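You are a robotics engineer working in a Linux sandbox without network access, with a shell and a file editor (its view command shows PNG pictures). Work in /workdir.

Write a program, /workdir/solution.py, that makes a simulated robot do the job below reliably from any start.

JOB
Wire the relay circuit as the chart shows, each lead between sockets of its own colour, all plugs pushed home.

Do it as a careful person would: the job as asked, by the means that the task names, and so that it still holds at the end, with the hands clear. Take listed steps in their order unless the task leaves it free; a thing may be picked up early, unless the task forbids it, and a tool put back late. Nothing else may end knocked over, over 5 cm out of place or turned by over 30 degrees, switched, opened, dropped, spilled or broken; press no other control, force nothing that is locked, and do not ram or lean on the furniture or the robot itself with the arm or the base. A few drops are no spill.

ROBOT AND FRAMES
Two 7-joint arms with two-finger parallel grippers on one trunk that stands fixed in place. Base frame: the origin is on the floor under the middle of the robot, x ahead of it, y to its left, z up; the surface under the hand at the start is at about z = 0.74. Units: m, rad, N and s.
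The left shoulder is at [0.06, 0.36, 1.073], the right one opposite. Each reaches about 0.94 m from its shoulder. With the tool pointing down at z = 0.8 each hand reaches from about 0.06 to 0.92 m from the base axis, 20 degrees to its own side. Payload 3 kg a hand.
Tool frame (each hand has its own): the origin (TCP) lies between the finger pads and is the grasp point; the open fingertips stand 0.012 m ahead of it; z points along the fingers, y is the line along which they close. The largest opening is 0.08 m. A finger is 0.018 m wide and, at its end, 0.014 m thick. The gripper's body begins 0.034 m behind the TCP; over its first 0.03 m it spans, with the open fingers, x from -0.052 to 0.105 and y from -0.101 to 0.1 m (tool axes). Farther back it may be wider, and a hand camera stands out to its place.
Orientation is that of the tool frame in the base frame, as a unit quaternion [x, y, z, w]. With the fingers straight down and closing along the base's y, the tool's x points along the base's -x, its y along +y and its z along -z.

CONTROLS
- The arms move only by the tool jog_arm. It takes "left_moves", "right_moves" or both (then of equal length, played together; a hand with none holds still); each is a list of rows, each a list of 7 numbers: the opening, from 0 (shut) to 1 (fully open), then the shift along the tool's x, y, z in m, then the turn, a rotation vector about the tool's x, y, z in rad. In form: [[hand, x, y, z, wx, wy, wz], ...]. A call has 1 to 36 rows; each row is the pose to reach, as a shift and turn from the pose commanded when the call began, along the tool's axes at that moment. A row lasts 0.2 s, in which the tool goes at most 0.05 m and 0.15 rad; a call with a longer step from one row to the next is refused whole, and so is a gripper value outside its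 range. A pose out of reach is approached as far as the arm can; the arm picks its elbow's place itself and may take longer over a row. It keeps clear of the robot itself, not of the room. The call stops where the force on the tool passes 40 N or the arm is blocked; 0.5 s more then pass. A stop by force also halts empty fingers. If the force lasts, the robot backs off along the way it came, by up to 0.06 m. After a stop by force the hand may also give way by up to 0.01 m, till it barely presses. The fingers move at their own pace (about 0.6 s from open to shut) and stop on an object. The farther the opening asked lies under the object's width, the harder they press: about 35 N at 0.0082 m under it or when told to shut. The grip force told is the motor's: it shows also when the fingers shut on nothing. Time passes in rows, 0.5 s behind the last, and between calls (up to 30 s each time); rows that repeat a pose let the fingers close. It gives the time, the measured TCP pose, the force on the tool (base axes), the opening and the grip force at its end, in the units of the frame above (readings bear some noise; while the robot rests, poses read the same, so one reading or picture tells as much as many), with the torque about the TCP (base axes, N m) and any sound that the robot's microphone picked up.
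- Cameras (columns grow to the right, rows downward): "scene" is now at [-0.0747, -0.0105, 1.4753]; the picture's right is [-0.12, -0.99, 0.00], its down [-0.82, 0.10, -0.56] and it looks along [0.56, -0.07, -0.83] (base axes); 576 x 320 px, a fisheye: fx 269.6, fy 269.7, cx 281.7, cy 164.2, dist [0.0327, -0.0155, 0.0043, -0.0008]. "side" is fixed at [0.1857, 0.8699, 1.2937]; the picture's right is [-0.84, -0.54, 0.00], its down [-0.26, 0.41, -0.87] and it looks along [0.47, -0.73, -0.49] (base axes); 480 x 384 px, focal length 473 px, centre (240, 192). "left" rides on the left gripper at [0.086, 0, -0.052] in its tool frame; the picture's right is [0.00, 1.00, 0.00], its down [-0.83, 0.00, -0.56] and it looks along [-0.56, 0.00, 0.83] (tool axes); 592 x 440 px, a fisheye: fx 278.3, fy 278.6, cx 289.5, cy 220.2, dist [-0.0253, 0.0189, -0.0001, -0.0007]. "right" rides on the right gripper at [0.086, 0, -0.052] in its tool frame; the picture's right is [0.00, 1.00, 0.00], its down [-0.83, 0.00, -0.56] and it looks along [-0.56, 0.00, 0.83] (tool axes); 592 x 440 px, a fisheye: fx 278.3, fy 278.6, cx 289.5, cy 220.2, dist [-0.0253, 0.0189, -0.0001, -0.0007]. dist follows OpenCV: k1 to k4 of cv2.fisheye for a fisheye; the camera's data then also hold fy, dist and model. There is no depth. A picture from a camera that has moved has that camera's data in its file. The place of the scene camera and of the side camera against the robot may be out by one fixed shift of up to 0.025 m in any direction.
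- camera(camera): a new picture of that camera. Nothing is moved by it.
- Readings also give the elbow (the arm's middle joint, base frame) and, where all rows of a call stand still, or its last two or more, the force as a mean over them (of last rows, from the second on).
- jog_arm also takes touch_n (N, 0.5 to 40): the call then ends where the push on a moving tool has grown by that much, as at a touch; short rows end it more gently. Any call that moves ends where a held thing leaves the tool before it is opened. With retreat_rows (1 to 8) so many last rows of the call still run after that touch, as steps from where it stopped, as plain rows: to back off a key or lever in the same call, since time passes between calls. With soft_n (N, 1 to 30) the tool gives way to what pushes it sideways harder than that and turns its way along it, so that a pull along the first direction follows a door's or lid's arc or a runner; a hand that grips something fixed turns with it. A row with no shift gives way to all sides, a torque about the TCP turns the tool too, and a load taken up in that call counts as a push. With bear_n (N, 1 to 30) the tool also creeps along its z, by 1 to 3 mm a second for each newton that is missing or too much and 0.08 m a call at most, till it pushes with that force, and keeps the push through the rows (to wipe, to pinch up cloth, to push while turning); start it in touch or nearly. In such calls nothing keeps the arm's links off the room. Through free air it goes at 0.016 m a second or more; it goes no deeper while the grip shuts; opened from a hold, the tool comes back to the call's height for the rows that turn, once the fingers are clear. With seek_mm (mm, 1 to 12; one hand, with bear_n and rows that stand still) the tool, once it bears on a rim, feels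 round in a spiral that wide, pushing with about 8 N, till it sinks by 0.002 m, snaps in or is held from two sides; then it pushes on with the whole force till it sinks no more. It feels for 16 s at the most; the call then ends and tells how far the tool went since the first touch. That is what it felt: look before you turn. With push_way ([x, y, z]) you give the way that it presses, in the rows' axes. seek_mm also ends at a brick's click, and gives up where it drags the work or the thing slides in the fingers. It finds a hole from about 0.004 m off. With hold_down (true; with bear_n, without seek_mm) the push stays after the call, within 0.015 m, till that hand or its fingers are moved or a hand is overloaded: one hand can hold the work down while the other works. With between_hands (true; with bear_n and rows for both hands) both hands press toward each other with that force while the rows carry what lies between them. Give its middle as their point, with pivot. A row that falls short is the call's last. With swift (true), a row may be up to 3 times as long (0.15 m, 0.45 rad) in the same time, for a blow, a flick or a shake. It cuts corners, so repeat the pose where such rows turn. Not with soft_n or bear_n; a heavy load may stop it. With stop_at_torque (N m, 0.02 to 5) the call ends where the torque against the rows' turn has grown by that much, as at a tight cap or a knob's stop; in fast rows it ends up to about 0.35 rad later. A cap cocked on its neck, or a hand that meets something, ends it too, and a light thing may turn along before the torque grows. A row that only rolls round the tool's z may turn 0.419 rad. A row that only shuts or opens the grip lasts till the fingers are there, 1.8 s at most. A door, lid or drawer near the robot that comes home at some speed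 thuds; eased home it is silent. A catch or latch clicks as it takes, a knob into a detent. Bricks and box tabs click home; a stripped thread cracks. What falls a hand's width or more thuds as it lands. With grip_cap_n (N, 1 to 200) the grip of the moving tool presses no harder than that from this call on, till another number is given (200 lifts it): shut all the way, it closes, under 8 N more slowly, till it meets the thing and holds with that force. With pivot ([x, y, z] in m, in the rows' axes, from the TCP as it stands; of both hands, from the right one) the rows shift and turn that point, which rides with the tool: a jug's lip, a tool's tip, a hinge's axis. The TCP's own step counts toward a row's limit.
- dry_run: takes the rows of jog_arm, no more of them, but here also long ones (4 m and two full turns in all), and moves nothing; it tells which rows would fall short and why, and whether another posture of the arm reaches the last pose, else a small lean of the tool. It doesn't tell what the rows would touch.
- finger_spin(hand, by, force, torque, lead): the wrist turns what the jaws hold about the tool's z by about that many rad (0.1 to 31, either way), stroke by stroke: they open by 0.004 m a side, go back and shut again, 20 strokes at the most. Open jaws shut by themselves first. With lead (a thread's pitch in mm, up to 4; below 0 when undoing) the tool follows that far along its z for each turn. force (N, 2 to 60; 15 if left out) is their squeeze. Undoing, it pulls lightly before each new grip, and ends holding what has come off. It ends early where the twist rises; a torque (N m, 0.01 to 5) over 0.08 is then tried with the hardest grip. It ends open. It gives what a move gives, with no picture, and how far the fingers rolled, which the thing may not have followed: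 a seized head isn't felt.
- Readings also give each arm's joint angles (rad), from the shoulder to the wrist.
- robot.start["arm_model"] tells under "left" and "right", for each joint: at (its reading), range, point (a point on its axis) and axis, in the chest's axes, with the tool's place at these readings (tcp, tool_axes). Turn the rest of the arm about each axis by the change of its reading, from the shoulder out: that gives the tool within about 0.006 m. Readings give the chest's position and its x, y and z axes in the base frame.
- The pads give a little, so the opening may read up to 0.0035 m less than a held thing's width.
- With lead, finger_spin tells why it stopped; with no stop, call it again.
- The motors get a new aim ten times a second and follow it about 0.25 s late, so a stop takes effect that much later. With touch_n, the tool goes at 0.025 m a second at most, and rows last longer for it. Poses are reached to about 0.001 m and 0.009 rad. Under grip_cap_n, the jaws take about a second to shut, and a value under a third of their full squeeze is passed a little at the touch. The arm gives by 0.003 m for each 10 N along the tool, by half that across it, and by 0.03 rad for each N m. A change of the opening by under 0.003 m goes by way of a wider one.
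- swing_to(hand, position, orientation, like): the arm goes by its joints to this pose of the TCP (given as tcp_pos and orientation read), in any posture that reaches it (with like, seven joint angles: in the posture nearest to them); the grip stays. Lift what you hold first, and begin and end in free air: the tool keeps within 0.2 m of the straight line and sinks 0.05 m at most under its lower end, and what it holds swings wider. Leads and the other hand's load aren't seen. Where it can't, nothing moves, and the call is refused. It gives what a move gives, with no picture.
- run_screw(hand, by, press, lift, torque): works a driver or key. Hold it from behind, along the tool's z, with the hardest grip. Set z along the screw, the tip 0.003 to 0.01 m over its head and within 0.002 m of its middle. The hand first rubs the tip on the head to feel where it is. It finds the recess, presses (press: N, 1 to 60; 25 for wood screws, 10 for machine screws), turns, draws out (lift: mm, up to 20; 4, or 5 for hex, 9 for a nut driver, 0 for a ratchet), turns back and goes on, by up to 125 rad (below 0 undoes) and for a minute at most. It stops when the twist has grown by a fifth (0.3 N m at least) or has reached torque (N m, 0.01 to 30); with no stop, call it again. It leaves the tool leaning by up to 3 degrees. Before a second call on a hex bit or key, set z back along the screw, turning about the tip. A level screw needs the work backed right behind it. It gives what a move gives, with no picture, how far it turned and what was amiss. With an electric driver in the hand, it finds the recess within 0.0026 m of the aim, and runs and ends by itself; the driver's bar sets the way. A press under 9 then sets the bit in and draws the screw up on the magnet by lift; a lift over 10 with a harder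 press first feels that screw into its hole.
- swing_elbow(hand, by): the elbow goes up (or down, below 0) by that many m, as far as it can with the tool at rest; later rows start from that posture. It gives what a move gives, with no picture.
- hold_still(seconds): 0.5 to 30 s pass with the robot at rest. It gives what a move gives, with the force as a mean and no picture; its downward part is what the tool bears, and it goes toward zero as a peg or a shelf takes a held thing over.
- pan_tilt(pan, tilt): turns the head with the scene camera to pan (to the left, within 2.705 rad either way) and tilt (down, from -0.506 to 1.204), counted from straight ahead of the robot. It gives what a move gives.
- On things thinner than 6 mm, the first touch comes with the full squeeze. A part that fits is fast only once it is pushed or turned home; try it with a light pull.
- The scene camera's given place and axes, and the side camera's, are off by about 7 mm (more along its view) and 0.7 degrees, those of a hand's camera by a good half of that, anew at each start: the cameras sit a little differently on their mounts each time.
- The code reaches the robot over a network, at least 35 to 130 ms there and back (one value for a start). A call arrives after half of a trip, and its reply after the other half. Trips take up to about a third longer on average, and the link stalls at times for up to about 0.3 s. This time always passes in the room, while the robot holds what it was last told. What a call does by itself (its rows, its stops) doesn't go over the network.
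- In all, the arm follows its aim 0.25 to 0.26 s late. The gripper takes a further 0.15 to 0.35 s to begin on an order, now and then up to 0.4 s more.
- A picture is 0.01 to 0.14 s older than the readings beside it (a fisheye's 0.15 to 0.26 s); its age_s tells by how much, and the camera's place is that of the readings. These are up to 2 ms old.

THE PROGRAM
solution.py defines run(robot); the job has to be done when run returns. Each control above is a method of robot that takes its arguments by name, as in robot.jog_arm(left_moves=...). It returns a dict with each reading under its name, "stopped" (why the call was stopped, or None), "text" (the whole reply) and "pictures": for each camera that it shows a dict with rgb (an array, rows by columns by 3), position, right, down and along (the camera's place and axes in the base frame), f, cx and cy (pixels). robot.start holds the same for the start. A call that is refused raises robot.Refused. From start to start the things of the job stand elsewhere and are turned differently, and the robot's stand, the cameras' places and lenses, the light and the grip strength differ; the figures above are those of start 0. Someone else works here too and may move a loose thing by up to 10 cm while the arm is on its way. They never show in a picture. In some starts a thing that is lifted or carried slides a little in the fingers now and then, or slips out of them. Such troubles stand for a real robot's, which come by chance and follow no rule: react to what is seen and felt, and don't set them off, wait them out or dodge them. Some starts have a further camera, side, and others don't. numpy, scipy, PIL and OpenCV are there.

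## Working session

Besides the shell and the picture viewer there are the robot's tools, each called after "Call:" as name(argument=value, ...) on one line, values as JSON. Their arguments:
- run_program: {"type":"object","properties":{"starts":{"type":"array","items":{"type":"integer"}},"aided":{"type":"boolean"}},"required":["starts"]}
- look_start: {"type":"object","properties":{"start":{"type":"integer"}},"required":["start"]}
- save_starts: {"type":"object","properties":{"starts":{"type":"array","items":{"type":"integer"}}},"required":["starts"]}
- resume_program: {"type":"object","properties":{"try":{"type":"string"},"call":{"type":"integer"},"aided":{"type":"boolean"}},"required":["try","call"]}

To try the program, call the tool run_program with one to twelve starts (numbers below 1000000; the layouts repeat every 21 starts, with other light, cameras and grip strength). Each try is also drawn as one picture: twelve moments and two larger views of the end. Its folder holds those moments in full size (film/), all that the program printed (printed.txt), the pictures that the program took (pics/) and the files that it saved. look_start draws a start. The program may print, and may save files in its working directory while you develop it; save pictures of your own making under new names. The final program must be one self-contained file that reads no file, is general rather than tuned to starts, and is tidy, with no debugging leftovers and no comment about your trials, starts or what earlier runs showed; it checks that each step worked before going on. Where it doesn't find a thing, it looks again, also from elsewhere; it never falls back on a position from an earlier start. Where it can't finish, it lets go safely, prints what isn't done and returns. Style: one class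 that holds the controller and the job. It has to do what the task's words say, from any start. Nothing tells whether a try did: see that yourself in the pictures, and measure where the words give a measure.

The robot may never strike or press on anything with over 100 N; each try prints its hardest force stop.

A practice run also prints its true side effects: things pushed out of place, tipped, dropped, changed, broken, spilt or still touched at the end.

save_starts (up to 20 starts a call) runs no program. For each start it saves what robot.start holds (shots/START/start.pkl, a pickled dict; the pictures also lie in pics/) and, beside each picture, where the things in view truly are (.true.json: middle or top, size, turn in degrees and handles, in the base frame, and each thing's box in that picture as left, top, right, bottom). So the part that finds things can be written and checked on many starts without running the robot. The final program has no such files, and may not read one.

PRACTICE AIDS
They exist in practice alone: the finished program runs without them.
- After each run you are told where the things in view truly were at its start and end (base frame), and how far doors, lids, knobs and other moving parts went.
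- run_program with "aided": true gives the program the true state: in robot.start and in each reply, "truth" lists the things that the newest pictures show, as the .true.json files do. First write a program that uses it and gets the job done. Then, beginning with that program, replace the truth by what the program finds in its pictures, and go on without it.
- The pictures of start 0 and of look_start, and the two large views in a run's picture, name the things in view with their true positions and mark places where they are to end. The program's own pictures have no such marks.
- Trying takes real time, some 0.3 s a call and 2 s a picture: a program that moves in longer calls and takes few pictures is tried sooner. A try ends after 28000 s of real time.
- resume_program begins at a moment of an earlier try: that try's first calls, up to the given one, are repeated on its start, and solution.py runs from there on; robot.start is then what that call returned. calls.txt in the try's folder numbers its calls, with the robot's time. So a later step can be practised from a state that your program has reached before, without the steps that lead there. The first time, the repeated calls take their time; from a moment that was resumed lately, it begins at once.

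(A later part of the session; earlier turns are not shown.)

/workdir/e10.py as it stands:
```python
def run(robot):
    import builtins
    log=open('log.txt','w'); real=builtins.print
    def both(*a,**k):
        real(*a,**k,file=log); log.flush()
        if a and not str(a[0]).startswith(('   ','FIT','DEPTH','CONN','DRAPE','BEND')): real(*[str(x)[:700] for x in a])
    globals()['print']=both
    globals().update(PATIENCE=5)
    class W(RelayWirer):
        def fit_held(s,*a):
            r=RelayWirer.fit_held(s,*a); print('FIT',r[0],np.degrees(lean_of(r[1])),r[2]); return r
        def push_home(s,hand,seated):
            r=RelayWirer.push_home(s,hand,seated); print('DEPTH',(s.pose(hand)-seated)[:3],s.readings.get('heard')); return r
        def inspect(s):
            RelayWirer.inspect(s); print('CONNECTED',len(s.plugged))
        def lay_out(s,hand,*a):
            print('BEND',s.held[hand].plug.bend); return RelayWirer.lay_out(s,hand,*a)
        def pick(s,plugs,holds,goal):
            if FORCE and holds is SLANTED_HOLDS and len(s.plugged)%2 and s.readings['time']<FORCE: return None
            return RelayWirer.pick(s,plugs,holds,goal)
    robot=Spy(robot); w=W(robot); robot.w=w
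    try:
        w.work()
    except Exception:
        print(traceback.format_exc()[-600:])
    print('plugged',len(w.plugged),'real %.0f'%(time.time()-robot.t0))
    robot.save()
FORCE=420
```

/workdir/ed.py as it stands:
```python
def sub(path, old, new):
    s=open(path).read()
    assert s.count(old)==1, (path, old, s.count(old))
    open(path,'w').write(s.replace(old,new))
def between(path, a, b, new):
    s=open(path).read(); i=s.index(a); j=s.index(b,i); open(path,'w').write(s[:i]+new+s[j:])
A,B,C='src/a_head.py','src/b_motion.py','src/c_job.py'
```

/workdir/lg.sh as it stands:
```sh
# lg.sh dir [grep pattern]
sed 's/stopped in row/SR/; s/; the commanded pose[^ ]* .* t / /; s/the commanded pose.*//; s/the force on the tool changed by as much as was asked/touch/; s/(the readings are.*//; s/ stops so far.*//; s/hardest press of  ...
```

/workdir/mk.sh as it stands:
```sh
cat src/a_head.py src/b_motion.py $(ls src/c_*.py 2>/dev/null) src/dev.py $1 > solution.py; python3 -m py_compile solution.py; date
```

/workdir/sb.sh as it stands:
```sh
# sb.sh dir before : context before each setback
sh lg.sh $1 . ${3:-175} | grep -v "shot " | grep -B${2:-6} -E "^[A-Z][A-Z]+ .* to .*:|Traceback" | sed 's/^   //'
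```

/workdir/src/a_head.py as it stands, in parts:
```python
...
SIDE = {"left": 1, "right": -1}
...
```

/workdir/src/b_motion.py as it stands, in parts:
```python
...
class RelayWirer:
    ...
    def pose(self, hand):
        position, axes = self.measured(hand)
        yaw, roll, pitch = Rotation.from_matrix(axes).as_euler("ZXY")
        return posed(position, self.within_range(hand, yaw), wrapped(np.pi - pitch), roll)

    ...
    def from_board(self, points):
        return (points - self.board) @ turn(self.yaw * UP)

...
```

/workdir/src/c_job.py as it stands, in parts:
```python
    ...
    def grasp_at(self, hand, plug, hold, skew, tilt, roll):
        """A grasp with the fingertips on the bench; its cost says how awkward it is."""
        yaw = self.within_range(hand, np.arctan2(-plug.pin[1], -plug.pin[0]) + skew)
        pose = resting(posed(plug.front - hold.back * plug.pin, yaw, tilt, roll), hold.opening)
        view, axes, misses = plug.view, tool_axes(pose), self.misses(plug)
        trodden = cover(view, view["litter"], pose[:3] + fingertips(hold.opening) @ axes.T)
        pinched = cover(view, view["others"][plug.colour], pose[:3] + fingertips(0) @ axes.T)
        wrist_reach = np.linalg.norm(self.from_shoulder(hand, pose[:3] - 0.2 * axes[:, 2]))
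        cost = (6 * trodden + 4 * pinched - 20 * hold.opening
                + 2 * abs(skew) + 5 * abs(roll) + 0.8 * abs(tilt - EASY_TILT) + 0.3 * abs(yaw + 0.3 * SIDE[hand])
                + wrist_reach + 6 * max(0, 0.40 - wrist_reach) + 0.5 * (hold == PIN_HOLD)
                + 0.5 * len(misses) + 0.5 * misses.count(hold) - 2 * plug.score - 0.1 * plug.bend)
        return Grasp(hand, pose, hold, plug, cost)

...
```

Call:
run_program(starts=[53,45])

```text
start 53: the program ran to its end; ended at 1283 s after 749 calls; force stops 0; side effects: none; picture: runs/019_start53/film.png
truly, at the start (base frame, m): red lead middle [0.619, 0.292, 0.743]; red plug middle [0.502, 0.33, 0.746], turned 77.0 degrees; red plug middle [0.494, 0.293, 0.746], turned 77.0 degrees; yellow lead middle [0.738, 0.232, 0.743]; yellow plug middle [0.619, 0.264, 0.746], turned 84.0 degrees; yellow plug middle [0.614, 0.226, 0.746], turned 84.0 degrees; blue lead middle [0.605, 0.137, 0.743]; blue plug middle [0.486, 0.121, 0.746], turned 96.0 degrees; blue plug middle [0.49, 0.084, 0.746], turned 96.0 degrees; red lead middle [0.592, -0.299, 0.743]; red plug middle [0.509, -0.209, 0.746], turned 51.0 degrees; red plug middle [0.485, -0.239, 0.746], turned 51.0 degrees; yellow lead middle [0.783, -0.385, 0.747]; yellow plug middle [0.715, -0.368, 0.747], turned 107.0 degrees; yellow plug middle [0.725, -0.405, 0.746], turned 105.0 degrees; blue lead middle [0.672, -0.379, 0.744]
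truly, at the end (base frame, m): red lead middle [0.724, 0.055, 0.815]; red plug middle [0.671, 0.061, 0.812], turned 33.0 degrees; red plug middle [0.671, -0.012, 0.812], turned 91.0 degrees; yellow lead middle [0.707, -0.009, 0.839]; yellow plug middle [0.621, 0.061, 0.812], turned -78.0 degrees; yellow plug middle [0.671, -0.106, 0.812], turned 100.0 degrees; blue lead middle [0.69, -0.13, 0.864]; blue plug middle [0.621, -0.054, 0.812], turned 62.0 degrees; blue plug middle [0.621, -0.221, 0.812], turned 119.0 degrees; red lead middle [0.732, -0.091, 0.816]; red plug middle [0.671, -0.054, 0.812], turned 56.0 degrees; red plug middle [0.671, -0.148, 0.812], turned 98.0 degrees; yellow lead middle [0.669, -0.174, 0.853]; yellow plug middle [0.671, -0.221, 0.812], turned -91.0 degrees; yellow plug middle [0.621, -0.148, 0.812], turned -100.0 degrees; blue lead middle [0.665, -0.012, 0.84]
VALVE Y+ to RELAY 14: the lead doesn't lie alone in front of the board
RELAY A2 to SUPPLY 0V a: the right hand didn't get through: out of reach
RELAY A2 to SUPPLY 0V a: the right hand didn't get through: out of reach
RELAY A2 to SUPPLY 0V a: the plug sits badly in the fingers
All six leads are plugged in.
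plugged 12 real 2509

start 45: the program ran to its end; ended at 989 s after 609 calls; force stops 0; side effects: none; picture: runs/019_start45/film.png
truly, at the start (base frame, m): red lead middle [0.688, 0.408, 0.743]; red plug middle [0.575, 0.458, 0.746], turned 75.0 degrees; red plug middle [0.565, 0.421, 0.746], turned 75.0 degrees; yellow lead middle [0.641, 0.26, 0.743]; yellow plug middle [0.532, 0.311, 0.746], turned 73.0 degrees; yellow plug middle [0.516, 0.277, 0.746], turned 74.0 degrees; blue lead middle [0.607, 0.203, 0.746]; blue plug middle [0.547, 0.181, 0.746], turned 55.0 degrees; blue plug middle [0.525, 0.15, 0.746], turned 55.0 degrees; red lead middle [0.607, -0.159, 0.743]; red plug middle [0.541, -0.09, 0.746], turned 117.0 degrees; red plug middle [0.558, -0.124, 0.746], turned 117.0 degrees; yellow lead middle [0.752, -0.244, 0.743]; yellow plug middle [0.628, -0.249, 0.746], turned 101.0 degrees; yellow plug middle [0.636, -0.286, 0.746], turned 101.0 degrees; blue lead middle [0.795, -0.427, 0.743]
truly, at the end (base frame, m): red lead middle [0.776, 0.158, 0.82]; red plug middle [0.721, 0.161, 0.812], turned 83.0 degrees; red plug middle [0.721, 0.088, 0.812], turned 100.0 degrees; yellow lead middle [0.661, 0.054, 0.818]; yellow plug middle [0.671, 0.161, 0.812], turned -59.0 degrees; yellow plug middle [0.721, -0.006, 0.812], turned 84.0 degrees; blue lead middle [0.722, -0.009, 0.843]; blue plug middle [0.671, 0.046, 0.812], turned 101.0 degrees; blue plug middle [0.671, -0.121, 0.812], turned 109.0 degrees; red lead middle [0.665, -0.027, 0.819]; red plug middle [0.721, 0.046, 0.812], turned 78.0 degrees; red plug middle [0.721, -0.048, 0.812], turned 72.0 degrees; yellow lead middle [0.757, -0.054, 0.836]; yellow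 plug middle [0.671, -0.048, 0.812], turned 11.0 degrees; yellow plug middle [0.721, -0.121, 0.812], turned 98.0 degrees; blue lead middle [0.732, 0.037, 0.847]
All six leads are plugged in.
plugged 12 real 2001
```

```bash
cd /workdir && for s in 53 45; do sh lg.sh runs/019_start$s "swivel|FIT|BEND|DEPTH|CONN| to .*:|sweep" 100 | sed 's/^   //' | awk '/swivel/{n++; if(n%4==1) print "swivel",$1; next} /sweep/{print "sweep"; next} {print}' | cut -c1-60 | uniq | paste - - - ; echo; done; sh sb.sh runs/019_start53 7 200
```

```text
BEND 1	FIT [0.0096 0.     0.0211] 42.07774509546678 26	DEPTH [-0.0005 -0.0002  0.0001] snap
swivel [106]	FIT [ 0.0122 -0.      0.017 ] 53.769571928591965 24	DEPTH [-0.0005 -0.0001 -0.0003] snap
CONNECTED 2	BEND -1	FIT [0.0105 0.     0.022 ] 44.69824033474637 27
DEPTH [-0.0002  0.0001 -0.0001] snap	swivel [197]	FIT [0.0095 0.     0.02  ] 45.541902754037054 28
DEPTH [ 0.0001 -0.0002 -0.0001] snap	CONNECTED 4	BEND 1
FIT [0.0099 0.     0.0215] 40.086468345155446 26	DEPTH [-0.0001 -0.0003  0.    ] snap	FIT [ 0.0105 -0.      0.0172] 51.954494895325375 26
DEPTH [ 0.0001  0.     -0.0008] snap	CONNECTED 6	BEND 1
VALVE Y+ to RELAY 14: the lead doesn't lie alone in front of	BEND -1	BEND 1
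FIT [0.0095 0.     0.0218] 35.15698370276353 20	FIT [0.0083 0.     0.0229] 31.428486018414283 15	FIT [0.0098 0.     0.0216] 35.72149572204335 25
DEPTH [ 0.0001 -0.0004 -0.0002] snap	swivel [436]	FIT [0.0116 0.     0.0187] 51.13045859526291 27
DEPTH [-0.0001 -0.0003 -0.0002] snap	CONNECTED 8	BEND 1
FIT [0.011  0.     0.0217] 42.732447729712916 25	DEPTH [-0.0008 -0.0003 -0.0001] snap	FIT [0.0085 0.     0.0198] 44.16631262235034 27
DEPTH [-0.0004  0.0002  0.0001] snap	CONNECTED 10	BEND 1
RELAY A2 to SUPPLY 0V a: the right hand didn't get through: 	BEND 1	RELAY A2 to SUPPLY 0V a: the right hand didn't get through: 
BEND 1	FIT [0.0095 0.     0.0212] 44.26990028062949 28	DEPTH [ 0.0001 -0.0002 -0.0002] snap
FIT [0.0016 0.     0.0133] 43.9334965704555 26	FIT [ 0.0026 -0.      0.0133] 44.389367379727624 24	FIT [0.0008 0.     0.0132] 43.684803921800416 26
RELAY A2 to SUPPLY 0V a: the plug sits badly in the fingers	FIT [0.0113 0.     0.0217] 46.577868140878145 25	DEPTH [-0.0011 -0.0006  0.0003] snap
CONNECTED 12		

BEND 1	FIT [0.0134 0.     0.0205] 51.901996476853874 27	DEPTH [-0.0001 -0.0002  0.0001] snap
swivel [109]	FIT [0.011  0.     0.0204] 48.9586814032896 28	DEPTH [-0.     -0.0003 -0.0001] snap
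CONNECTED 2	BEND 1	FIT [0.0108 0.     0.023 ] 42.535388155218385 27
DEPTH [-0.0001 -0.0008  0.0002] snap	swivel [205]	FIT [0.0152 0.     0.0199] 53.850385133326576 25
DEPTH [-0.0009 -0.0009 -0.0003] snap	CONNECTED 4	BEND 1
FIT [0.0105 0.     0.0223] 41.47864671821538 27	DEPTH [-0.0001 -0.0004  0.    ] snap	FIT [0.0094 0.     0.0206] 46.605573496760215 22
DEPTH [-0.0003 -0.0008 -0.0001] snap	CONNECTED 6	BEND 1
FIT [0.01   0.     0.0226] 39.92845987425529 27	DEPTH [-0.     -0.0006  0.    ] snap	FIT [0.0083 0.     0.0209] 45.783665242692585 24
DEPTH [-0.0001 -0.0006 -0.0011] snap	CONNECTED 8	BEND 1
FIT [0.0116 0.     0.022 ] 46.72636967944326 26	DEPTH [-0.0007 -0.0004  0.    ] snap	FIT [0.0095 0.     0.0209] 44.99416437230077 27
DEPTH [-0.0004 -0.0007 -0.0004] snap	CONNECTED 10	BEND 1
FIT [0.011  0.     0.0227] 40.59869853816152 27	DEPTH [-0.0006 -0.0017 -0.0004] snap	FIT [0.0115 0.     0.0201] 65.30682905171201 20
FIT [0.012  0.     0.0216] 46.2632662677891 14	FIT [0.0122 0.     0.0212] 48.88741687354931 27	DEPTH [-0.0005 -0.0005 -0.0005] snap
CONNECTED 12		

[310] lay_out t=599.2 R5 [0.2814, -0.1005, 1.1618] F[0.05, 0.36, -0.67] op11.7 elb-0.34 q[0.3, -0.3, 0.5, 0.1, 1.9]  
[311] set_down t=603.1 R16 [0.3867, -0.2515, 0.7802] F[-0.4, 0.6, 0.9] op11.7 elb-0.33 q[0.1, 0.2, 0.2, -0.1, 0.5]  
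[312] lower t=604.7 R7 [0.3873, -0.2512, 0.767] F[-0.4, -0.2, 2.8] op11.7 elb-0.33 q[0.1, 0.3, 0.2, -0.1, 0.4] SR 5: touch; 
[313] grip t=606.0 R1 [0.3867, -0.2514, 0.7664] F[-0.12, 0.02, 0.92] op20.7 elb-0.33 q[0.1, 0.3, 0.2, -0.1, 0.4]  
[314] let_go t=607.0 R2 [0.3867, -0.2512, 0.8158] F[-0.3, -0.5, -0.3] op20.7 elb-0.33 q[0.1, 0.1, 0.2, -0.0, 0.6]  
[315] swing t=609.0 R7 [0.4342, -0.1745, 1.0024] F[-0.7, -0.1, 0.0] op20.7 elb-0.33 q[0.1, -0.2, 0.3, 0.2, 1.1]  
[316] look_from t=610.2 R3 [0.4342, -0.1752, 1.0035] F[0.41, -0.05, -0.37] op20.7 elb-0.33 q[0.1, -0.2, 0.3, 0.2, 1.1]  
VALVE Y+ to RELAY 14: the lead doesn't lie alone in front of the board
--
[542] pick t=1046.4 R4 [0.3455, 0.2313, 0.7801] F[-0.1, -0.2, -0.3] op25.9 elb-0.13 q[0.8, 0.9, 0.3, -0.1, 0.9]  
[543] lower t=1048.7 R8 [0.3462, 0.232, 0.7559] F[-0.4, 0.5, -0.3] op25.9 elb-0.12 q[0.8, 0.9, 0.3, -0.1, 0.9]  
[544] grip t=1049.9 R1 [0.3459, 0.232, 0.7558] F[-0.05, 0.21, -0.14] op11.5 elb-0.12 q[0.8, 0.9, 0.3, -0.1, 0.9]  
[545] pick t=1051.5 R4 [0.3451, 0.2314, 0.8152] F[0.3, 0.2, -0.8] op11.5 elb-0.14 q[0.8, 0.8, 0.3, -0.1, 1.0]  
BEND 1
[546] lay_out t=1053.1 R11 [0.3423, 0.2249, 0.9763] F[0.0, 0.0, 0.0] op11.5 elb-0.18 q[0.8, 0.5, 0.4, -0.0, 1.2]   right hand out of reach, approached as far as the arm can:row 5 (row 5: the arm wo
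[547] lay_out t=1054.0 R17 [0.3416, 0.2238, 0.9768] F[0.1, 0.1, -0.5] op11.5 elb-0.18 q[0.8, 0.5, 0.4, -0.0, 1.2]   right hand out of reach, approached as far as the arm can:row 1 (row 1: the arm w
RELAY A2 to SUPPLY 0V a: the right hand didn't get through: out of reach
--
[561] pick t=1076.9 R3 [0.3374, 0.2913, 0.7779] F[-0.4, 0.8, 0.1] op25.8 elb-0.12 q[0.9, 0.9, 0.3, 0.0, 0.6]  
[562] lower t=1079.7 R7 [0.337, 0.2903, 0.7557] F[-0.2, 0.7, 0.6] op25.8 elb-0.12 q[0.9, 0.9, 0.3, -0.0, 0.6]  
[563] grip t=1080.9 R1 [0.3371, 0.2905, 0.756] F[-0.09, -0.13, 0.02] op11.8 elb-0.12 q[0.9, 0.9, 0.3, -0.0, 0.6]  
[564] pick t=1082.3 R4 [0.3378, 0.2906, 0.8155] F[0.2, -0.6, -0.3] op11.8 elb-0.13 q[0.8, 0.8, 0.3, 0.0, 0.7]  
BEND 1
[565] lay_out t=1084.1 R11 [0.3268, 0.2665, 1.0053] F[-0.4, 1.1, 0.5] op11.8 elb-0.19 q[0.8, 0.5, 0.4, 0.0, 1.0]   right hand out of reach, approached as far as the arm can:row 6 (row 6: the arm wo
[566] lay_out t=1085.0 R18 [0.3269, 0.2665, 1.0049] F[0.2, -0.4, 0.1] op11.8 elb-0.19 q[0.8, 0.5, 0.4, 0.0, 1.0]   right hand out of reach, approached as far as the arm can:row 1 (row 1: the arm wo
RELAY A2 to SUPPLY 0V a: the right hand didn't get through: out of reach
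--
FIT [0.0016 0.     0.0133] 43.9334965704555 26
[626] look_from t=1203.0 L5 [0.569, 0.1773, 1.0107] F[-0.45, 0.16, 0.21] op20.7 elb0.34 q[0.2, 0.1, -0.0, 0.9, 1.1]  
FIT [ 0.0026 -0.      0.0133] 44.389367379727624 24
[629] look_from t=1206.0 L6 [0.6511, 0.1413, 1.012] F[0.1, -0.16, 0.07] op20.7 elb0.32 q[0.2, 0.5, 0.0, 0.6, 1.5]  
FIT [0.0008 0.     0.0132] 43.684803921800416 26
[632] swing t=1211.5 L19 [0.526, 0.3114, 1.0402] F[0.2, 1.1, 0.0] op20.7 elb0.36 q[0.2, -0.1, -0.1, -0.0, 1.2]  
[633] swing t=1212.4 L1 [0.5204, 0.3194, 1.04] F[0.6, -0.2, -0.1] op20.7 elb0.36 q[0.2, -0.1, -0.1, 0.0, 1.3]  
RELAY A2 to SUPPLY 0V a: the plug sits badly in the fingers
```

```bash
cd /workdir && sh lg.sh runs/019_start53 . 220 | awk '/\[53[2-9]\]|\[54[0-1]\]|\[55[5-9]\]|\[560\]|dry/' | tail -32 | cut -c1-200; grep -A1 "\[546\]" runs/019_start53/log.txt | cut -c150-500
```

```text
   [532] swing t=1030.2 R0 [0.5202, -0.4804, 1.0401] F[0.7, 0.3, 0.2] op20.6 elb-0.38 q[0.1, -0.0, -0.3, -0.1, 1.3]  
   [533] look_from t=1032.2 L7 [0.4262, 0.16, 1.0291] F[-0.29, -0.24, 0.44] op20.7 elb0.34 q[0.2, -0.2, 0.2, 0.2, 1.3] R7 [0.4258, -0.3183, 1.0298] F[-0.14, 0.93, -0.2] op20.6 elb-0.37 q[0.2, -0.3, -0
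   [534] shot 109 left look_from/stage
   [535] shot 110 right look_from/stage
   [536] look_from t=1034.6 L7 [0.5717, 0.281, 1.0238] F[0.69, 0.16, -0.12] op20.7 elb0.35 q[0.1, 0.1, 0.1, 0.0, 1.2] R7 [0.572, -0.4398, 1.0231] F[0.43, -0.04, 0.27] op20.6 elb-0.37 q[0.1, 0.1, -0.3,
   [537] shot 111 left look_from/stage
   [538] shot 112 right look_from/stage
   [539] swing t=1038.4 L2 [0.5197, 0.3189, 1.0384] F[0.7, -0.6, 0.6] op20.7 elb0.36 q[0.0, -0.1, 0.0, 0.0, 1.3]  
   dry: right hand would fall short: row 3 (row 3: the arm would meet the other arm; short by 0.067 m and 0.035 rad; another posture of the arm reaches the la
   [540] look_closely t=1044.1 R24 [0.3493, 0.2317, 0.821] F[0.04, 0.22, -0.4] op49.7 elb-0.14 q[0.9, 0.7, 0.2, -0.2, 0.7]  
   [541] shot 113 right look_closely/pick
   [555] look_from t=1065.1 L7 [0.5704, 0.2799, 1.0214] F[0.41, 0.26, -0.05] op20.7 elb0.34 q[0.1, 0.1, 0.1, 0.0, 1.2] R7 [0.5722, -0.4392, 1.0219] F[0.86, -0.3, 0.23] op20.7 elb-0.37 q[-0.1, 0.1, -0.
   [556] shot 116 left look_from/stage
   [557] shot 117 right look_from/stage
   [558] swing t=1068.5 L2 [0.5196, 0.3202, 1.0403] F[-0.2, -0.1, 0.0] op20.7 elb0.36 q[0.0, -0.1, 0.0, 0.0, 1.3]  
   [559] look_closely t=1074.6 R26 [0.3339, 0.2934, 0.8232] F[0.1, -0.24, -0.5] op49.8 elb-0.13 q[0.8, 0.8, 0.3, 0.0, 0.7]  
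   [560] shot 118 right look_closely/pick
each, approached as far as the arm can:row 5 (row 5: the arm would meet the other arm; short by 0.031 m and 0.035 rad)
reach, approached as far as the arm can:row 1 (row 1: the arm would meet the other arm; short by 0.005 m and 0.0 rad)
```

```bash
cd /workdir && cat > x.py <<'EOF'
from ed import *
sub(C,'''        cost = (6 * trodden + 4 * pinched - 20 * hold.opening
''','''        crossing = max(0, -SIDE[hand] * self.from_board(pose[:3])[1] - 0.15)
        cost = (6 * trodden + 4 * pinched - 20 * hold.opening + 4 * crossing
''')
EOF
python3 x.py; sed -i 's/^FORCE=420/FORCE=0/; s/PATIENCE=5/PATIENCE=8/' e10.py; sh mk.sh e10.py; mkdir -p old/v6; cp src/*.py old/v6/
```

```text
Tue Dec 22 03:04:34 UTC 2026
```

Call:
run_program(starts=[43,44,46,47,49,50,51,52,55,57,59,61])

```text
start 43: the program ran to its end; ended at 882 s after 536 calls; force stops 0; side effects: none; picture: runs/020_start43/film.png
truly, at the start (base frame, m): red lead middle [0.58, 0.329, 0.743]; red plug middle [0.456, 0.32, 0.746], turned 103.0 degrees; red plug middle [0.464, 0.283, 0.746], turned 103.0 degrees; yellow lead middle [0.817, 0.405, 0.743]; yellow plug middle [0.693, 0.42, 0.746], turned 92.0 degrees; yellow plug middle [0.695, 0.382, 0.746], turned 92.0 degrees; blue lead middle [0.655, 0.233, 0.743]; blue plug middle [0.542, 0.27, 0.746], turned 69.0 degrees; blue plug middle [0.529, 0.234, 0.746], turned 69.0 degrees; red lead middle [0.65, -0.26, 0.743]; red plug middle [0.55, -0.185, 0.746], turned 62.0 degrees; red plug middle [0.533, -0.219, 0.746], turned 62.0 degrees; yellow lead middle [0.79, -0.348, 0.743]; yellow plug middle [0.683, -0.285, 0.747], turned 68.0 degrees; yellow plug middle [0.669, -0.321,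 0.746], turned 68.0 degrees; blue lead middle [0.728, -0.484, 0.743]
truly, at the end (base frame, m): red lead middle [0.734, 0.124, 0.828]; red plug middle [0.671, 0.161, 0.812], turned -100.0 degrees; red plug middle [0.671, 0.088, 0.812], turned 97.0 degrees; yellow lead middle [0.708, -0.054, 0.837]; yellow plug middle [0.621, -0.048, 0.812], turned -13.0 degrees; yellow plug middle [0.671, -0.121, 0.812], turned 91.0 degrees; blue lead middle [0.692, -0.027, 0.859]; blue plug middle [0.621, 0.046, 0.812], turned 85.0 degrees; blue plug middle [0.621, -0.121, 0.812], turned 105.0 degrees; red lead middle [0.736, 0.001, 0.82]; red plug middle [0.671, 0.046, 0.812], turned 96.0 degrees; red plug middle [0.671, -0.048, 0.812], turned 95.0 degrees; yellow lead middle [0.713, 0.092, 0.84]; yellow plug middle [0.621, 0.161, 0.812], turned 82.0 degrees; yellow plug middle [0.671, -0.006, 0.812], turned 102.0 degrees; blue lead middle [0.686, 0.056, 0.839]
All six leads are plugged in.
plugged 12 real 1849

start 44: the program ran to its end; ended at 1418 s after 913 calls; force stops 0; side effects: none; picture: runs/020_start44/film.png
truly, at the start (base frame, m): red lead middle [0.725, 0.545, 0.743]; red plug middle [0.614, 0.49, 0.746], turned 125.0 degrees; red plug middle [0.636, 0.459, 0.746], turned 125.0 degrees; yellow lead middle [0.627, 0.244, 0.743]; yellow plug middle [0.518, 0.261, 0.746], turned 67.0 degrees; yellow plug middle [0.503, 0.226, 0.746], turned 67.0 degrees; blue lead middle [0.557, 0.208, 0.745]; blue plug middle [0.457, 0.151, 0.746], turned 113.0 degrees; blue plug middle [0.472, 0.116, 0.746], turned 113.0 degrees; red lead middle [0.7, -0.244, 0.743]; red plug middle [0.581, -0.208, 0.746], turned 82.0 degrees; red plug middle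 [0.577, -0.246, 0.746], turned 82.0 degrees; yellow lead middle [0.802, -0.325, 0.743]; yellow plug middle [0.681, -0.312, 0.747], turned -101.0 degrees; yellow plug middle [0.685, -0.344, 0.749], turned -72.0 degrees; blue lead middle [0.684, -0.351, 0.743]
truly, at the end (base frame, m): red lead middle [0.704, 0.01, 0.831]; red plug middle [0.671, 0.046, 0.812], turned -122.0 degrees; red plug middle [0.671, -0.048, 0.812], turned 88.0 degrees; yellow lead middle [0.707, 0.092, 0.85]; yellow plug middle [0.671, -0.006, 0.812], turned 119.0 degrees; yellow plug middle [0.621, 0.161, 0.812], turned -73.0 degrees; blue lead middle [0.681, 0.054, 0.842]; blue plug middle [0.621, 0.088, 0.812], turned -78.0 degrees; blue plug middle [0.621, -0.006, 0.812], turned 124.0 degrees; red lead middle [0.734, 0.13, 0.821]; red plug middle [0.671, 0.161, 0.812], turned 81.0 degrees; red plug middle [0.671, 0.088, 0.812], turned 90.0 degrees; yellow lead middle [0.697, -0.041, 0.838]; yellow plug middle [0.621, -0.048, 0.812], turned 34.0 degrees; yellow plug middle [0.671, -0.121, 0.812], turned -92.0 degrees; blue lead middle [0.654, -0.051, 0.858]
VALVE Y- to SUPPLY 0V b: the plug sits badly in the fingers
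VALVE Y- to SUPPLY 0V b: the plug sits badly in the fingers
VALVE Y- to SUPPLY 0V b: the plug sits badly in the fingers
VALVE Y- to SUPPLY 0V b: the plug sits badly in the fingers
VALVE Y- to SUPPLY 0V b: the plug sits badly in the fingers
VALVE Y- to SUPPLY 0V b: the plug sits badly in the fingers
VALVE Y- to SUPPLY 0V b: the plug sits badly in the fingers
RELAY A2 to SUPPLY 0V a: a plug can't be gripped where it was seen
All six leads are plugged in.
plugged 12 real 2891

start 46: the program ran to its end; ended at 1052 s after 637 calls; force stops 0; side effects: none; picture: runs/020_start46/film.png
truly, at the start (base frame, m): red lead middle [0.606, 0.331, 0.743]; red plug middle [0.483, 0.35, 0.746], turned 90.0 degrees; red plug middle [0.483, 0.312, 0.746], turned 90.0 degrees; yellow lead middle [0.608, 0.212, 0.743]; yellow plug middle [0.486, 0.235, 0.746], turned 88.0 degrees; yellow plug middle [0.485, 0.197, 0.746], turned 88.0 degrees; blue lead middle [0.56, 0.175, 0.75]; blue plug middle [0.446, 0.13, 0.746], turned 121.0 degrees; blue plug middle [0.465, 0.097, 0.746], turned 121.0 degrees; red lead middle [0.611, -0.251, 0.743]; red plug middle [0.506, -0.185, 0.746], turned 90.0 degrees; red plug middle [0.506, -0.223, 0.746], turned 90.0 degrees; yellow lead middle [0.6, -0.347, 0.743]; yellow plug middle [0.476, -0.337, 0.746], turned 94.0 degrees; yellow plug middle [0.479, -0.374, 0.746], turned 94.0 degrees; blue lead middle [0.797, -0.374, 0.743]
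truly, at the end (base frame, m): red lead middle [0.683, 0.094, 0.832]; red plug middle [0.671, 0.111, 0.812], turned -124.0 degrees; red plug middle [0.671, 0.038, 0.812], turned 100.0 degrees; yellow lead middle [0.7, -0.101, 0.84]; yellow plug middle [0.621, -0.098, 0.812], turned -96.0 degrees; yellow plug middle [0.671, -0.171, 0.812], turned 99.0 degrees; blue lead middle [0.646, -0.054, 0.865]; blue plug middle [0.621, 0.038, 0.812], turned -73.0 degrees; blue plug middle [0.621, -0.056, 0.812], turned 101.0 degrees; red lead middle [0.646, -0.082, 0.835]; red plug middle [0.671, -0.004, 0.812], turned -86.0 degrees; red plug middle [0.671, -0.098, 0.812], turned 74.0 degrees; yellow lead middle [0.712, 0.047, 0.855]; yellow plug middle [0.621, 0.111, 0.812], turned 78.0 degrees; yellow plug middle [0.671, -0.056, 0.812], turned 102.0 degrees; blue lead middle [0.678, -0.102, 0.844]
All six leads are plugged in.
plugged 12 real 2290

start 47: the program ran to its end; ended at 978 s after 602 calls; force stops 0; side effects: none; picture: runs/020_start47/film.png
truly, at the start (base frame, m): red lead middle [0.621, 0.402, 0.743]; red plug middle [0.497, 0.395, 0.746], turned 101.0 degrees; red plug middle [0.503, 0.37, 0.746], turned 97.0 degrees; yellow lead middle [0.598, 0.33, 0.744]; yellow plug middle [0.492, 0.272, 0.746], turned 126.0 degrees; yellow plug middle [0.51, 0.239, 0.746], turned 130.0 degrees; blue lead middle [0.78, 0.223, 0.743]; blue plug middle [0.694, 0.253, 0.746], turned 75.0 degrees; blue plug middle [0.684, 0.217, 0.746], turned 75.0 degrees; red lead middle [0.82, -0.248, 0.743]; red plug middle [0.696, -0.254, 0.746], turned 102.0 degrees; red plug middle [0.704, -0.291, 0.746], turned 102.0 degrees; yellow lead middle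 [0.654, -0.323, 0.743]; yellow plug middle [0.528, -0.329, 0.746], turned 113.0 degrees; yellow plug middle [0.543, -0.365, 0.746], turned 113.0 degrees; blue lead middle [0.647, -0.452, 0.743]
truly, at the end (base frame, m): red lead middle [0.696, -0.015, 0.828]; red plug middle [0.671, -0.004, 0.812], turned 20.0 degrees; red plug middle [0.671, -0.098, 0.812], turned 96.0 degrees; yellow lead middle [0.706, -0.111, 0.839]; yellow plug middle [0.621, -0.098, 0.812], turned -79.0 degrees; yellow plug middle [0.671, -0.171, 0.812], turned 97.0 degrees; blue lead middle [0.611, -0.063, 0.841]; blue plug middle [0.621, 0.038, 0.812], turned -63.0 degrees; blue plug middle [0.621, -0.056, 0.812], turned 90.0 degrees; red lead middle [0.68, 0.094, 0.831]; red plug middle [0.671, 0.111, 0.812], turned -123.0 degrees; red plug middle [0.671, 0.038, 0.812], turned 91.0 degrees; yellow lead middle [0.619, -0.005, 0.822]; yellow plug middle [0.621, 0.111, 0.812], turned -138.0 degrees; yellow plug middle [0.671, -0.056, 0.812], turned 82.0 degrees; blue lead middle [0.69, -0.099, 0.857]
RELAY 11 to SUPPLY 24V b: the plug sits badly in the fingers
All six leads are plugged in.
plugged 12 real 2141

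start 49: the program ran to its end; ended at 1090 s after 668 calls; force stops 0; side effects: none; picture: runs/020_start49/film.png
truly, at the start (base frame, m): red lead middle [0.612, 0.326, 0.743]; red plug middle [0.52, 0.41, 0.746], turned 56.0 degrees; red plug middle [0.499, 0.378, 0.746], turned 56.0 degrees; yellow lead middle [0.844, 0.252, 0.743]; yellow plug middle [0.72, 0.256, 0.746], turned 97.0 degrees; yellow plug middle [0.725, 0.218, 0.746], turned 97.0 degrees; blue lead middle [0.591, 0.189, 0.749]; blue plug middle [0.48, 0.139, 0.746], turned 124.0 degrees; blue plug middle [0.501, 0.108, 0.746], turned 124.0 degrees; red lead middle [0.57, -0.237, 0.756]; red plug middle [0.454, -0.177, 0.747], turned 68.0 degrees; red plug middle [0.458, -0.224, 0.747], turned 64.0 degrees; yellow lead middle [0.593, -0.261, 0.753]; yellow plug middle [0.471, -0.286, 0.746], turned 108.0 degrees; yellow plug middle [0.498, -0.341, 0.746], turned 132.0 degrees; blue lead middle [0.767, -0.509, 0.743]
truly, at the end (base frame, m): red lead middle [0.735, 0.074, 0.83]; red plug middle [0.671, 0.111, 0.812], turned -110.0 degrees; red plug middle [0.671, 0.038, 0.812], turned 95.0 degrees; yellow lead middle [0.709, -0.096, 0.839]; yellow plug middle [0.621, -0.098, 0.812], turned 82.0 degrees; yellow plug middle [0.671, -0.171, 0.812], turned 92.0 degrees; blue lead middle [0.629, -0.062, 0.871]; blue plug middle [0.621, 0.038, 0.813], turned -80.0 degrees; blue plug middle [0.621, -0.056, 0.812], turned 104.0 degrees; red lead middle [0.729, -0.034, 0.827]; red plug middle [0.671, -0.004, 0.812], turned -105.0 degrees; red plug middle [0.671, -0.098, 0.812], turned -76.0 degrees; yellow lead middle [0.704, 0.025, 0.854]; yellow plug middle [0.621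, 0.111, 0.812], turned -124.0 degrees; yellow plug middle [0.671, -0.056, 0.812], turned 91.0 degrees; blue lead middle [0.689, -0.092, 0.867]
RELAY 11 to SUPPLY 24V b: the lead doesn't lie alone in front of the board
RELAY 11 to SUPPLY 24V b: a plug slipped out of the left hand
All six leads are plugged in.
plugged 12 real 2124

start 50: the program ran to its end; ended at 838 s after 510 calls; force stops 0; side effects: none; picture: runs/020_start50/film.png
truly, at the start (base frame, m): red lead middle [0.625, 0.3, 0.743]; red plug middle [0.501, 0.293, 0.746], turned 102.0 degrees; red plug middle [0.509, 0.256, 0.746], turned 102.0 degrees; yellow lead middle [0.789, 0.376, 0.743]; yellow plug middle [0.681, 0.316, 0.747], turned 127.0 degrees; yellow plug middle [0.704, 0.287, 0.746], turned 127.0 degrees; blue lead middle [0.807, 0.222, 0.743]; blue plug middle [0.683, 0.228, 0.746], turned 96.0 degrees; blue plug middle [0.687, 0.19, 0.746], turned 96.0 degrees; red lead middle [0.745, -0.277, 0.743]; red plug middle [0.621, -0.258, 0.746], turned 93.0 degrees; red plug middle [0.623, -0.296, 0.746], turned 93.0 degrees; yellow lead middle [0.631, -0.343, 0.743]; yellow plug middle [0.509, -0.323, 0.746], turned 90.0 degrees; yellow plug middle [0.508, -0.361, 0.746], turned 90.0 degrees; blue lead middle [0.81, -0.525, 0.743]
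truly, at the end (base frame, m): red lead middle [0.735, -0.052, 0.829]; red plug middle [0.671, -0.004, 0.812], turned -78.0 degrees; red plug middle [0.671, -0.098, 0.812], turned 101.0 degrees; yellow lead middle [0.707, -0.115, 0.842]; yellow plug middle [0.621, -0.098, 0.812], turned -59.0 degrees; yellow plug middle [0.671, -0.171, 0.812], turned 89.0 degrees; blue lead middle [0.682, -0.016, 0.848]; blue plug middle [0.621, 0.038, 0.812], turned -36.0 degrees; blue plug middle [0.621, -0.056, 0.812], turned 93.0 degrees; red lead middle [0.68, 0.09, 0.828]; red plug middle [0.671, 0.111, 0.812], turned -126.0 degrees; red plug middle [0.671, 0.038, 0.812], turned 84.0 degrees; yellow lead middle [0.705, 0.035, 0.836]; yellow plug middle [0.621, 0.111, 0.812], turned -29.0 degrees; yellow plug middle [0.671, -0.056, 0.812], turned 99.0 degrees; blue lead middle [0.689, -0.099, 0.864]
All six leads are plugged in.
plugged 12 real 1681

start 51: the program ran to its end; ended at 1007 s after 590 calls; force stops 0; side effects: none; picture: runs/020_start51/film.png
truly, at the start (base frame, m): red lead middle [0.767, 0.438, 0.743]; red plug middle [0.655, 0.385, 0.746], turned 124.0 degrees; red plug middle [0.676, 0.354, 0.746], turned 124.0 degrees; yellow lead middle [0.615, 0.247, 0.743]; yellow plug middle [0.493, 0.223, 0.746], turned 110.0 degrees; yellow plug middle [0.506, 0.187, 0.746], turned 110.0 degrees; blue lead middle [0.608, 0.038, 0.806]; blue plug middle [0.518, 0.081, 0.746], turned 91.0 degrees; blue plug middle [0.519, 0.043, 0.746], turned 91.0 degrees; red lead middle [0.634, -0.31, 0.743]; red plug middle [0.521, -0.257, 0.746], turned 78.0 degrees; red plug middle [0.513, -0.294, 0.746], turned 78.0 degrees; yellow lead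 middle [0.806, -0.405, 0.743]; yellow plug middle [0.68, -0.401, 0.746], turned 111.0 degrees; yellow plug middle [0.693, -0.436, 0.746], turned 111.0 degrees; blue lead middle [0.677, -0.544, 0.743]
truly, at the end (base frame, m): red lead middle [0.679, 0.049, 0.828]; red plug middle [0.671, 0.061, 0.812], turned -121.0 degrees; red plug middle [0.671, -0.012, 0.812], turned 96.0 degrees; yellow lead middle [0.704, -0.153, 0.838]; yellow plug middle [0.621, -0.148, 0.812], turned -50.0 degrees; yellow plug middle [0.671, -0.221, 0.812], turned 101.0 degrees; blue lead middle [0.681, -0.033, 0.873]; blue plug middle [0.621, -0.012, 0.812], turned -12.0 degrees; blue plug middle [0.621, -0.106, 0.812], turned 15.0 degrees; red lead middle [0.732, -0.108, 0.812]; red plug middle [0.671, -0.054, 0.812], turned 101.0 degrees; red plug middle [0.671, -0.148, 0.812], turned 99.0 degrees; yellow lead middle [0.619, -0.059, 0.826]; yellow plug middle [0.621, 0.061, 0.812], turned -124.0 degrees; yellow plug middle [0.671, -0.106, 0.812], turned 78.0 degrees; blue lead middle [0.685, -0.145, 0.84]
All six leads are plugged in.
plugged 12 real 2037

start 52: the program ran to its end; ended at 970 s after 603 calls; force stops 0; side effects: none; picture: runs/020_start52/film.png
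truly, at the start (base frame, m): red lead middle [0.805, 0.397, 0.743]; red plug middle [0.695, 0.339, 0.746], turned 127.0 degrees; red plug middle [0.718, 0.309, 0.746], turned 127.0 degrees; yellow lead middle [0.634, 0.193, 0.743]; yellow plug middle [0.518, 0.236, 0.746], turned 79.0 degrees; yellow plug middle [0.511, 0.198, 0.746], turned 79.0 degrees; blue lead middle [0.74, 0.159, 0.743]; blue plug middle [0.631, 0.197, 0.746], turned 63.0 degrees; blue plug middle [0.614, 0.163, 0.746], turned 63.0 degrees; red lead middle [0.544, -0.14, 0.756]; red plug middle [0.45, -0.203, 0.746], turned 117.0 degrees; red plug middle [0.468, -0.236, 0.746], turned 118.0 degrees; yellow lead middle [0.766, -0.418, 0.743]; yellow plug middle [0.644, -0.393, 0.746], turned 87.0 degrees; yellow plug middle [0.642, -0.431, 0.746], turned 87.0 degrees; blue lead middle [0.686, -0.325, 0.743]
truly, at the end (base frame, m): red lead middle [0.717, 0.061, 0.817]; red plug middle [0.671, 0.061, 0.812], turned 17.0 degrees; red plug middle [0.671, -0.012, 0.812], turned 90.0 degrees; yellow lead middle [0.71, -0.008, 0.84]; yellow plug middle [0.621, 0.061, 0.812], turned 80.0 degrees; yellow plug middle [0.671, -0.106, 0.812], turned 98.0 degrees; blue lead middle [0.67, -0.012, 0.841]; blue plug middle [0.621, -0.012, 0.812], turned 52.0 degrees; blue plug middle [0.621, -0.106, 0.812], turned 100.0 degrees; red lead middle [0.737, -0.087, 0.822]; red plug middle [0.671, -0.054, 0.812], turned 101.0 degrees; red plug middle [0.671, -0.148, 0.812], turned 106.0 degrees; yellow lead middle [0.709, -0.149, 0.836]; yellow plug middle [0.621, -0.148, 0.812], turned 79.0 degrees; yellow plug middle [0.671, -0.221, 0.812], turned 100.0 degrees; blue lead middle [0.673, -0.138, 0.851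]
SUPPLY 24V a to SENSOR IN: the plug sits badly in the fingers
VALVE Y- to SUPPLY 0V b: the plug sits badly in the fingers
All six leads are plugged in.
plugged 12 real 1977

start 55: the program ran to its end; ended at 898 s after 522 calls; force stops 0; side effects: none; picture: runs/020_start55/film.png
truly, at the start (base frame, m): red lead middle [0.565, 0.331, 0.743]; red plug middle [0.451, 0.281, 0.746], turned 123.0 degrees; red plug middle [0.472, 0.249, 0.746], turned 123.0 degrees; yellow lead middle [0.746, 0.364, 0.743]; yellow plug middle [0.629, 0.323, 0.746], turned 118.0 degrees; yellow plug middle [0.647, 0.29, 0.746], turned 118.0 degrees; blue lead middle [0.767, 0.213, 0.743]; blue plug middle [0.644, 0.225, 0.746], turned 93.0 degrees; blue plug middle [0.646, 0.188, 0.746], turned 93.0 degrees; red lead middle [0.803, -0.31, 0.743]; red plug middle [0.683, -0.28, 0.746], turned 85.0 degrees; red plug middle [0.679, -0.318, 0.746], turned 85.0 degrees; yellow lead middle [0.691, -0.375, 0.743]; yellow plug middle [0.585, -0.311, 0.746], turned 68.0 degrees; yellow plug middle [0.57, -0.347, 0.746], turned 68.0 degrees; blue lead middle [0.581, -0.423, 0.743]
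truly, at the end (base frame, m): red lead middle [0.732, -0.051, 0.829]; red plug middle [0.671, -0.004, 0.812], turned -119.0 degrees; red plug middle [0.671, -0.098, 0.812], turned 98.0 degrees; yellow lead middle [0.71, -0.113, 0.838]; yellow plug middle [0.621, -0.098, 0.812], turned -6.0 degrees; yellow plug middle [0.671, -0.171, 0.812], turned 106.0 degrees; blue lead middle [0.688, -0.007, 0.85]; blue plug middle [0.621, 0.038, 0.812], turned -10.0 degrees; blue plug middle [0.621, -0.056, 0.812], turned 90.0 degrees; red lead middle [0.734, 0.069, 0.821]; red plug middle [0.671, 0.111, 0.812], turned -57.0 degrees; red plug middle [0.671, 0.038, 0.812], turned 101.0 degrees; yellow lead middle [0.706, 0.037, 0.834]; yellow plug middle [0.621, 0.111, 0.812], turned -61.0 degrees; yellow plug middle [0.671, -0.056, 0.812], turned 98.0 degrees; blue lead middle [0.689, -0.097, 0.863]
All six leads are plugged in.
plugged 12 real 1792

start 57: the program ran to its end; ended at 1102 s after 642 calls; force stops 0; side effects: none; picture: runs/020_start57/film.png
truly, at the start (base frame, m): red lead middle [0.662, 0.496, 0.743]; red plug middle [0.541, 0.523, 0.746], turned 86.0 degrees; red plug middle [0.538, 0.485, 0.746], turned 86.0 degrees; yellow lead middle [0.559, 0.196, 0.776]; yellow plug middle [0.473, 0.272, 0.746], turned 63.0 degrees; yellow plug middle [0.456, 0.238, 0.746], turned 63.0 degrees; blue lead middle [0.731, 0.38, 0.743]; blue plug middle [0.614, 0.339, 0.746], turned 118.0 degrees; blue plug middle [0.632, 0.305, 0.746], turned 118.0 degrees; red lead middle [0.587, -0.161, 0.744]; red plug middle [0.519, -0.069, 0.746], turned 95.0 degrees; red plug middle [0.523, -0.107, 0.746], turned 95.0 degrees; yellow lead middle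 [0.651, -0.254, 0.743]; yellow plug middle [0.532, -0.22, 0.746], turned 83.0 degrees; yellow plug middle [0.527, -0.257, 0.746], turned 83.0 degrees; blue lead middle [0.79, -0.352, 0.743]
truly, at the end (base frame, m): red lead middle [0.737, 0.172, 0.828]; red plug middle [0.671, 0.211, 0.812], turned -61.0 degrees; red plug middle [0.671, 0.138, 0.812], turned 96.0 degrees; yellow lead middle [0.708, -0.007, 0.836]; yellow plug middle [0.621, 0.002, 0.812], turned 57.0 degrees; yellow plug middle [0.671, -0.071, 0.812], turned 50.0 degrees; blue lead middle [0.621, 0.043, 0.848]; blue plug middle [0.621, 0.138, 0.812], turned -125.0 degrees; blue plug middle [0.621, 0.044, 0.812], turned 95.0 degrees; red lead middle [0.652, 0.047, 0.829]; red plug middle [0.671, 0.096, 0.812], turned 62.0 degrees; red plug middle [0.671, 0.002, 0.812], turned 75.0 degrees; yellow lead middle [0.712, 0.15, 0.85]; yellow plug middle [0.621, 0.211, 0.812], turned 97.0 degrees; yellow plug middle [0.671, 0.044, 0.812], turned 101.0 degrees; blue lead middle [0.679, -0.004, 0.842]
SUPPLY 24V a to SENSOR IN: a plug slipped out of the left hand
RELAY A1 to SENSOR OUT: the plug sits badly in the fingers
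RELAY A2 to SUPPLY 0V a: the plug sits badly in the fingers
All six leads are plugged in.
plugged 12 real 2275

start 59: the program ran to its end; ended at 1081 s after 630 calls; force stops 0; side effects: none; picture: runs/020_start59/film.png
truly, at the start (base frame, m): red lead middle [0.796, 0.414, 0.743]; red plug middle [0.678, 0.375, 0.746], turned 117.0 degrees; red plug middle [0.696, 0.341, 0.746], turned 117.0 degrees; yellow lead middle [0.649, 0.281, 0.743]; yellow plug middle [0.525, 0.294, 0.746], turned 93.0 degrees; yellow plug middle [0.527, 0.256, 0.746], turned 93.0 degrees; blue lead middle [0.78, 0.177, 0.743]; blue plug middle [0.657, 0.191, 0.746], turned 91.0 degrees; blue plug middle [0.657, 0.153, 0.746], turned 91.0 degrees; red lead middle [0.637, -0.296, 0.743]; red plug middle [0.512, -0.31, 0.746], turned 123.0 degrees; red plug middle [0.532, -0.342, 0.746], turned 123.0 degrees; yellow lead middle [0.754, -0.328, 0.743]; yellow plug middle [0.643, -0.387, 0.746], turned 129.0 degrees; yellow plug middle [0.667, -0.417, 0.746], turned 129.0 degrees; blue lead middle [0.609, -0.439, 0.743]
truly, at the end (base frame, m): red lead middle [0.68, 0.047, 0.83]; red plug middle [0.671, 0.061, 0.812], turned -128.0 degrees; red plug middle [0.671, -0.012, 0.812], turned 99.0 degrees; yellow lead middle [0.715, -0.011, 0.853]; yellow plug middle [0.621, 0.061, 0.812], turned 122.0 degrees; yellow plug middle [0.671, -0.106, 0.812], turned 100.0 degrees; blue lead middle [0.683, -0.057, 0.843]; blue plug middle [0.621, -0.012, 0.812], turned -100.0 degrees; blue plug middle [0.621, -0.106, 0.812], turned 91.0 degrees; red lead middle [0.64, -0.14, 0.827]; red plug middle [0.671, -0.054, 0.812], turned -102.0 degrees; red plug middle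 [0.671, -0.148, 0.812], turned 75.0 degrees; yellow lead middle [0.669, -0.131, 0.858]; yellow plug middle [0.621, -0.148, 0.812], turned -15.0 degrees; yellow plug middle [0.671, -0.221, 0.812], turned 93.0 degrees; blue lead middle [0.682, -0.156, 0.86]
RELAY A1 to SENSOR OUT: a plug slipped out of the right hand
VALVE Y+ to RELAY 14: the plug sits badly in the fingers
All six leads are plugged in.
plugged 12 real 2272

start 61: the program ran to its end; ended at 1001 s after 637 calls; force stops 0; side effects: none; picture: runs/020_start61/film.png
truly, at the start (base frame, m): red lead middle [0.643, 0.339, 0.743]; red plug middle [0.533, 0.3, 0.746], turned 104.0 degrees; red plug middle [0.542, 0.263, 0.746], turned 104.0 degrees; yellow lead middle [0.808, 0.314, 0.743]; yellow plug middle [0.686, 0.335, 0.746], turned 89.0 degrees; yellow plug middle [0.685, 0.297, 0.746], turned 89.0 degrees; blue lead middle [0.775, 0.211, 0.743]; blue plug middle [0.652, 0.231, 0.746], turned 89.0 degrees; blue plug middle [0.652, 0.193, 0.746], turned 89.0 degrees; red lead middle [0.636, -0.13, 0.794]; red plug middle [0.543, -0.159, 0.746], turned 107.0 degrees; red plug middle [0.555, -0.196, 0.746], turned 107.0 degrees; yellow lead middle [0.816, -0.382, 0.743]; yellow plug middle [0.708, -0.32, 0.747], turned 68.0 degrees; yellow plug middle [0.695, -0.356, 0.746], turned 69.0 degrees; blue lead middle [0.659, -0.323, 0.743]
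truly, at the end (base frame, m): red lead middle [0.783, 0.099, 0.82]; red plug middle [0.721, 0.111, 0.812], turned 93.0 degrees; red plug middle [0.721, 0.038, 0.812], turned 100.0 degrees; yellow lead middle [0.762, 0.046, 0.837]; yellow plug middle [0.671, 0.111, 0.812], turned 100.0 degrees; yellow plug middle [0.721, -0.056, 0.812], turned 106.0 degrees; blue lead middle [0.731, -0.009, 0.841]; blue plug middle [0.671, 0.038, 0.812], turned -21.0 degrees; blue plug middle [0.671, -0.056, 0.812], turned 84.0 degrees; red lead middle [0.783, -0.028, 0.826]; red plug middle [0.721, -0.004, 0.812], turned 82.0 degrees; red plug middle [0.721, -0.098, 0.812], turned 118.0 degrees; yellow lead middle [0.758, -0.093, 0.842]; yellow plug middle [0.671, -0.098, 0.812], turned 80.0 degrees; yellow plug middle [0.721, -0.171, 0.812], turned 96.0 degrees; blue lead middle [0.732, -0.101, 0.867]
RELAY 11 to SUPPLY 24V b: the plug sits badly in the fingers
VALVE Y+ to RELAY 14: the fingers met something above the bench
VALVE Y- to SUPPLY 0V b: a plug slipped out of the right hand
All six leads are plugged in.
plugged 12 real 2013
```

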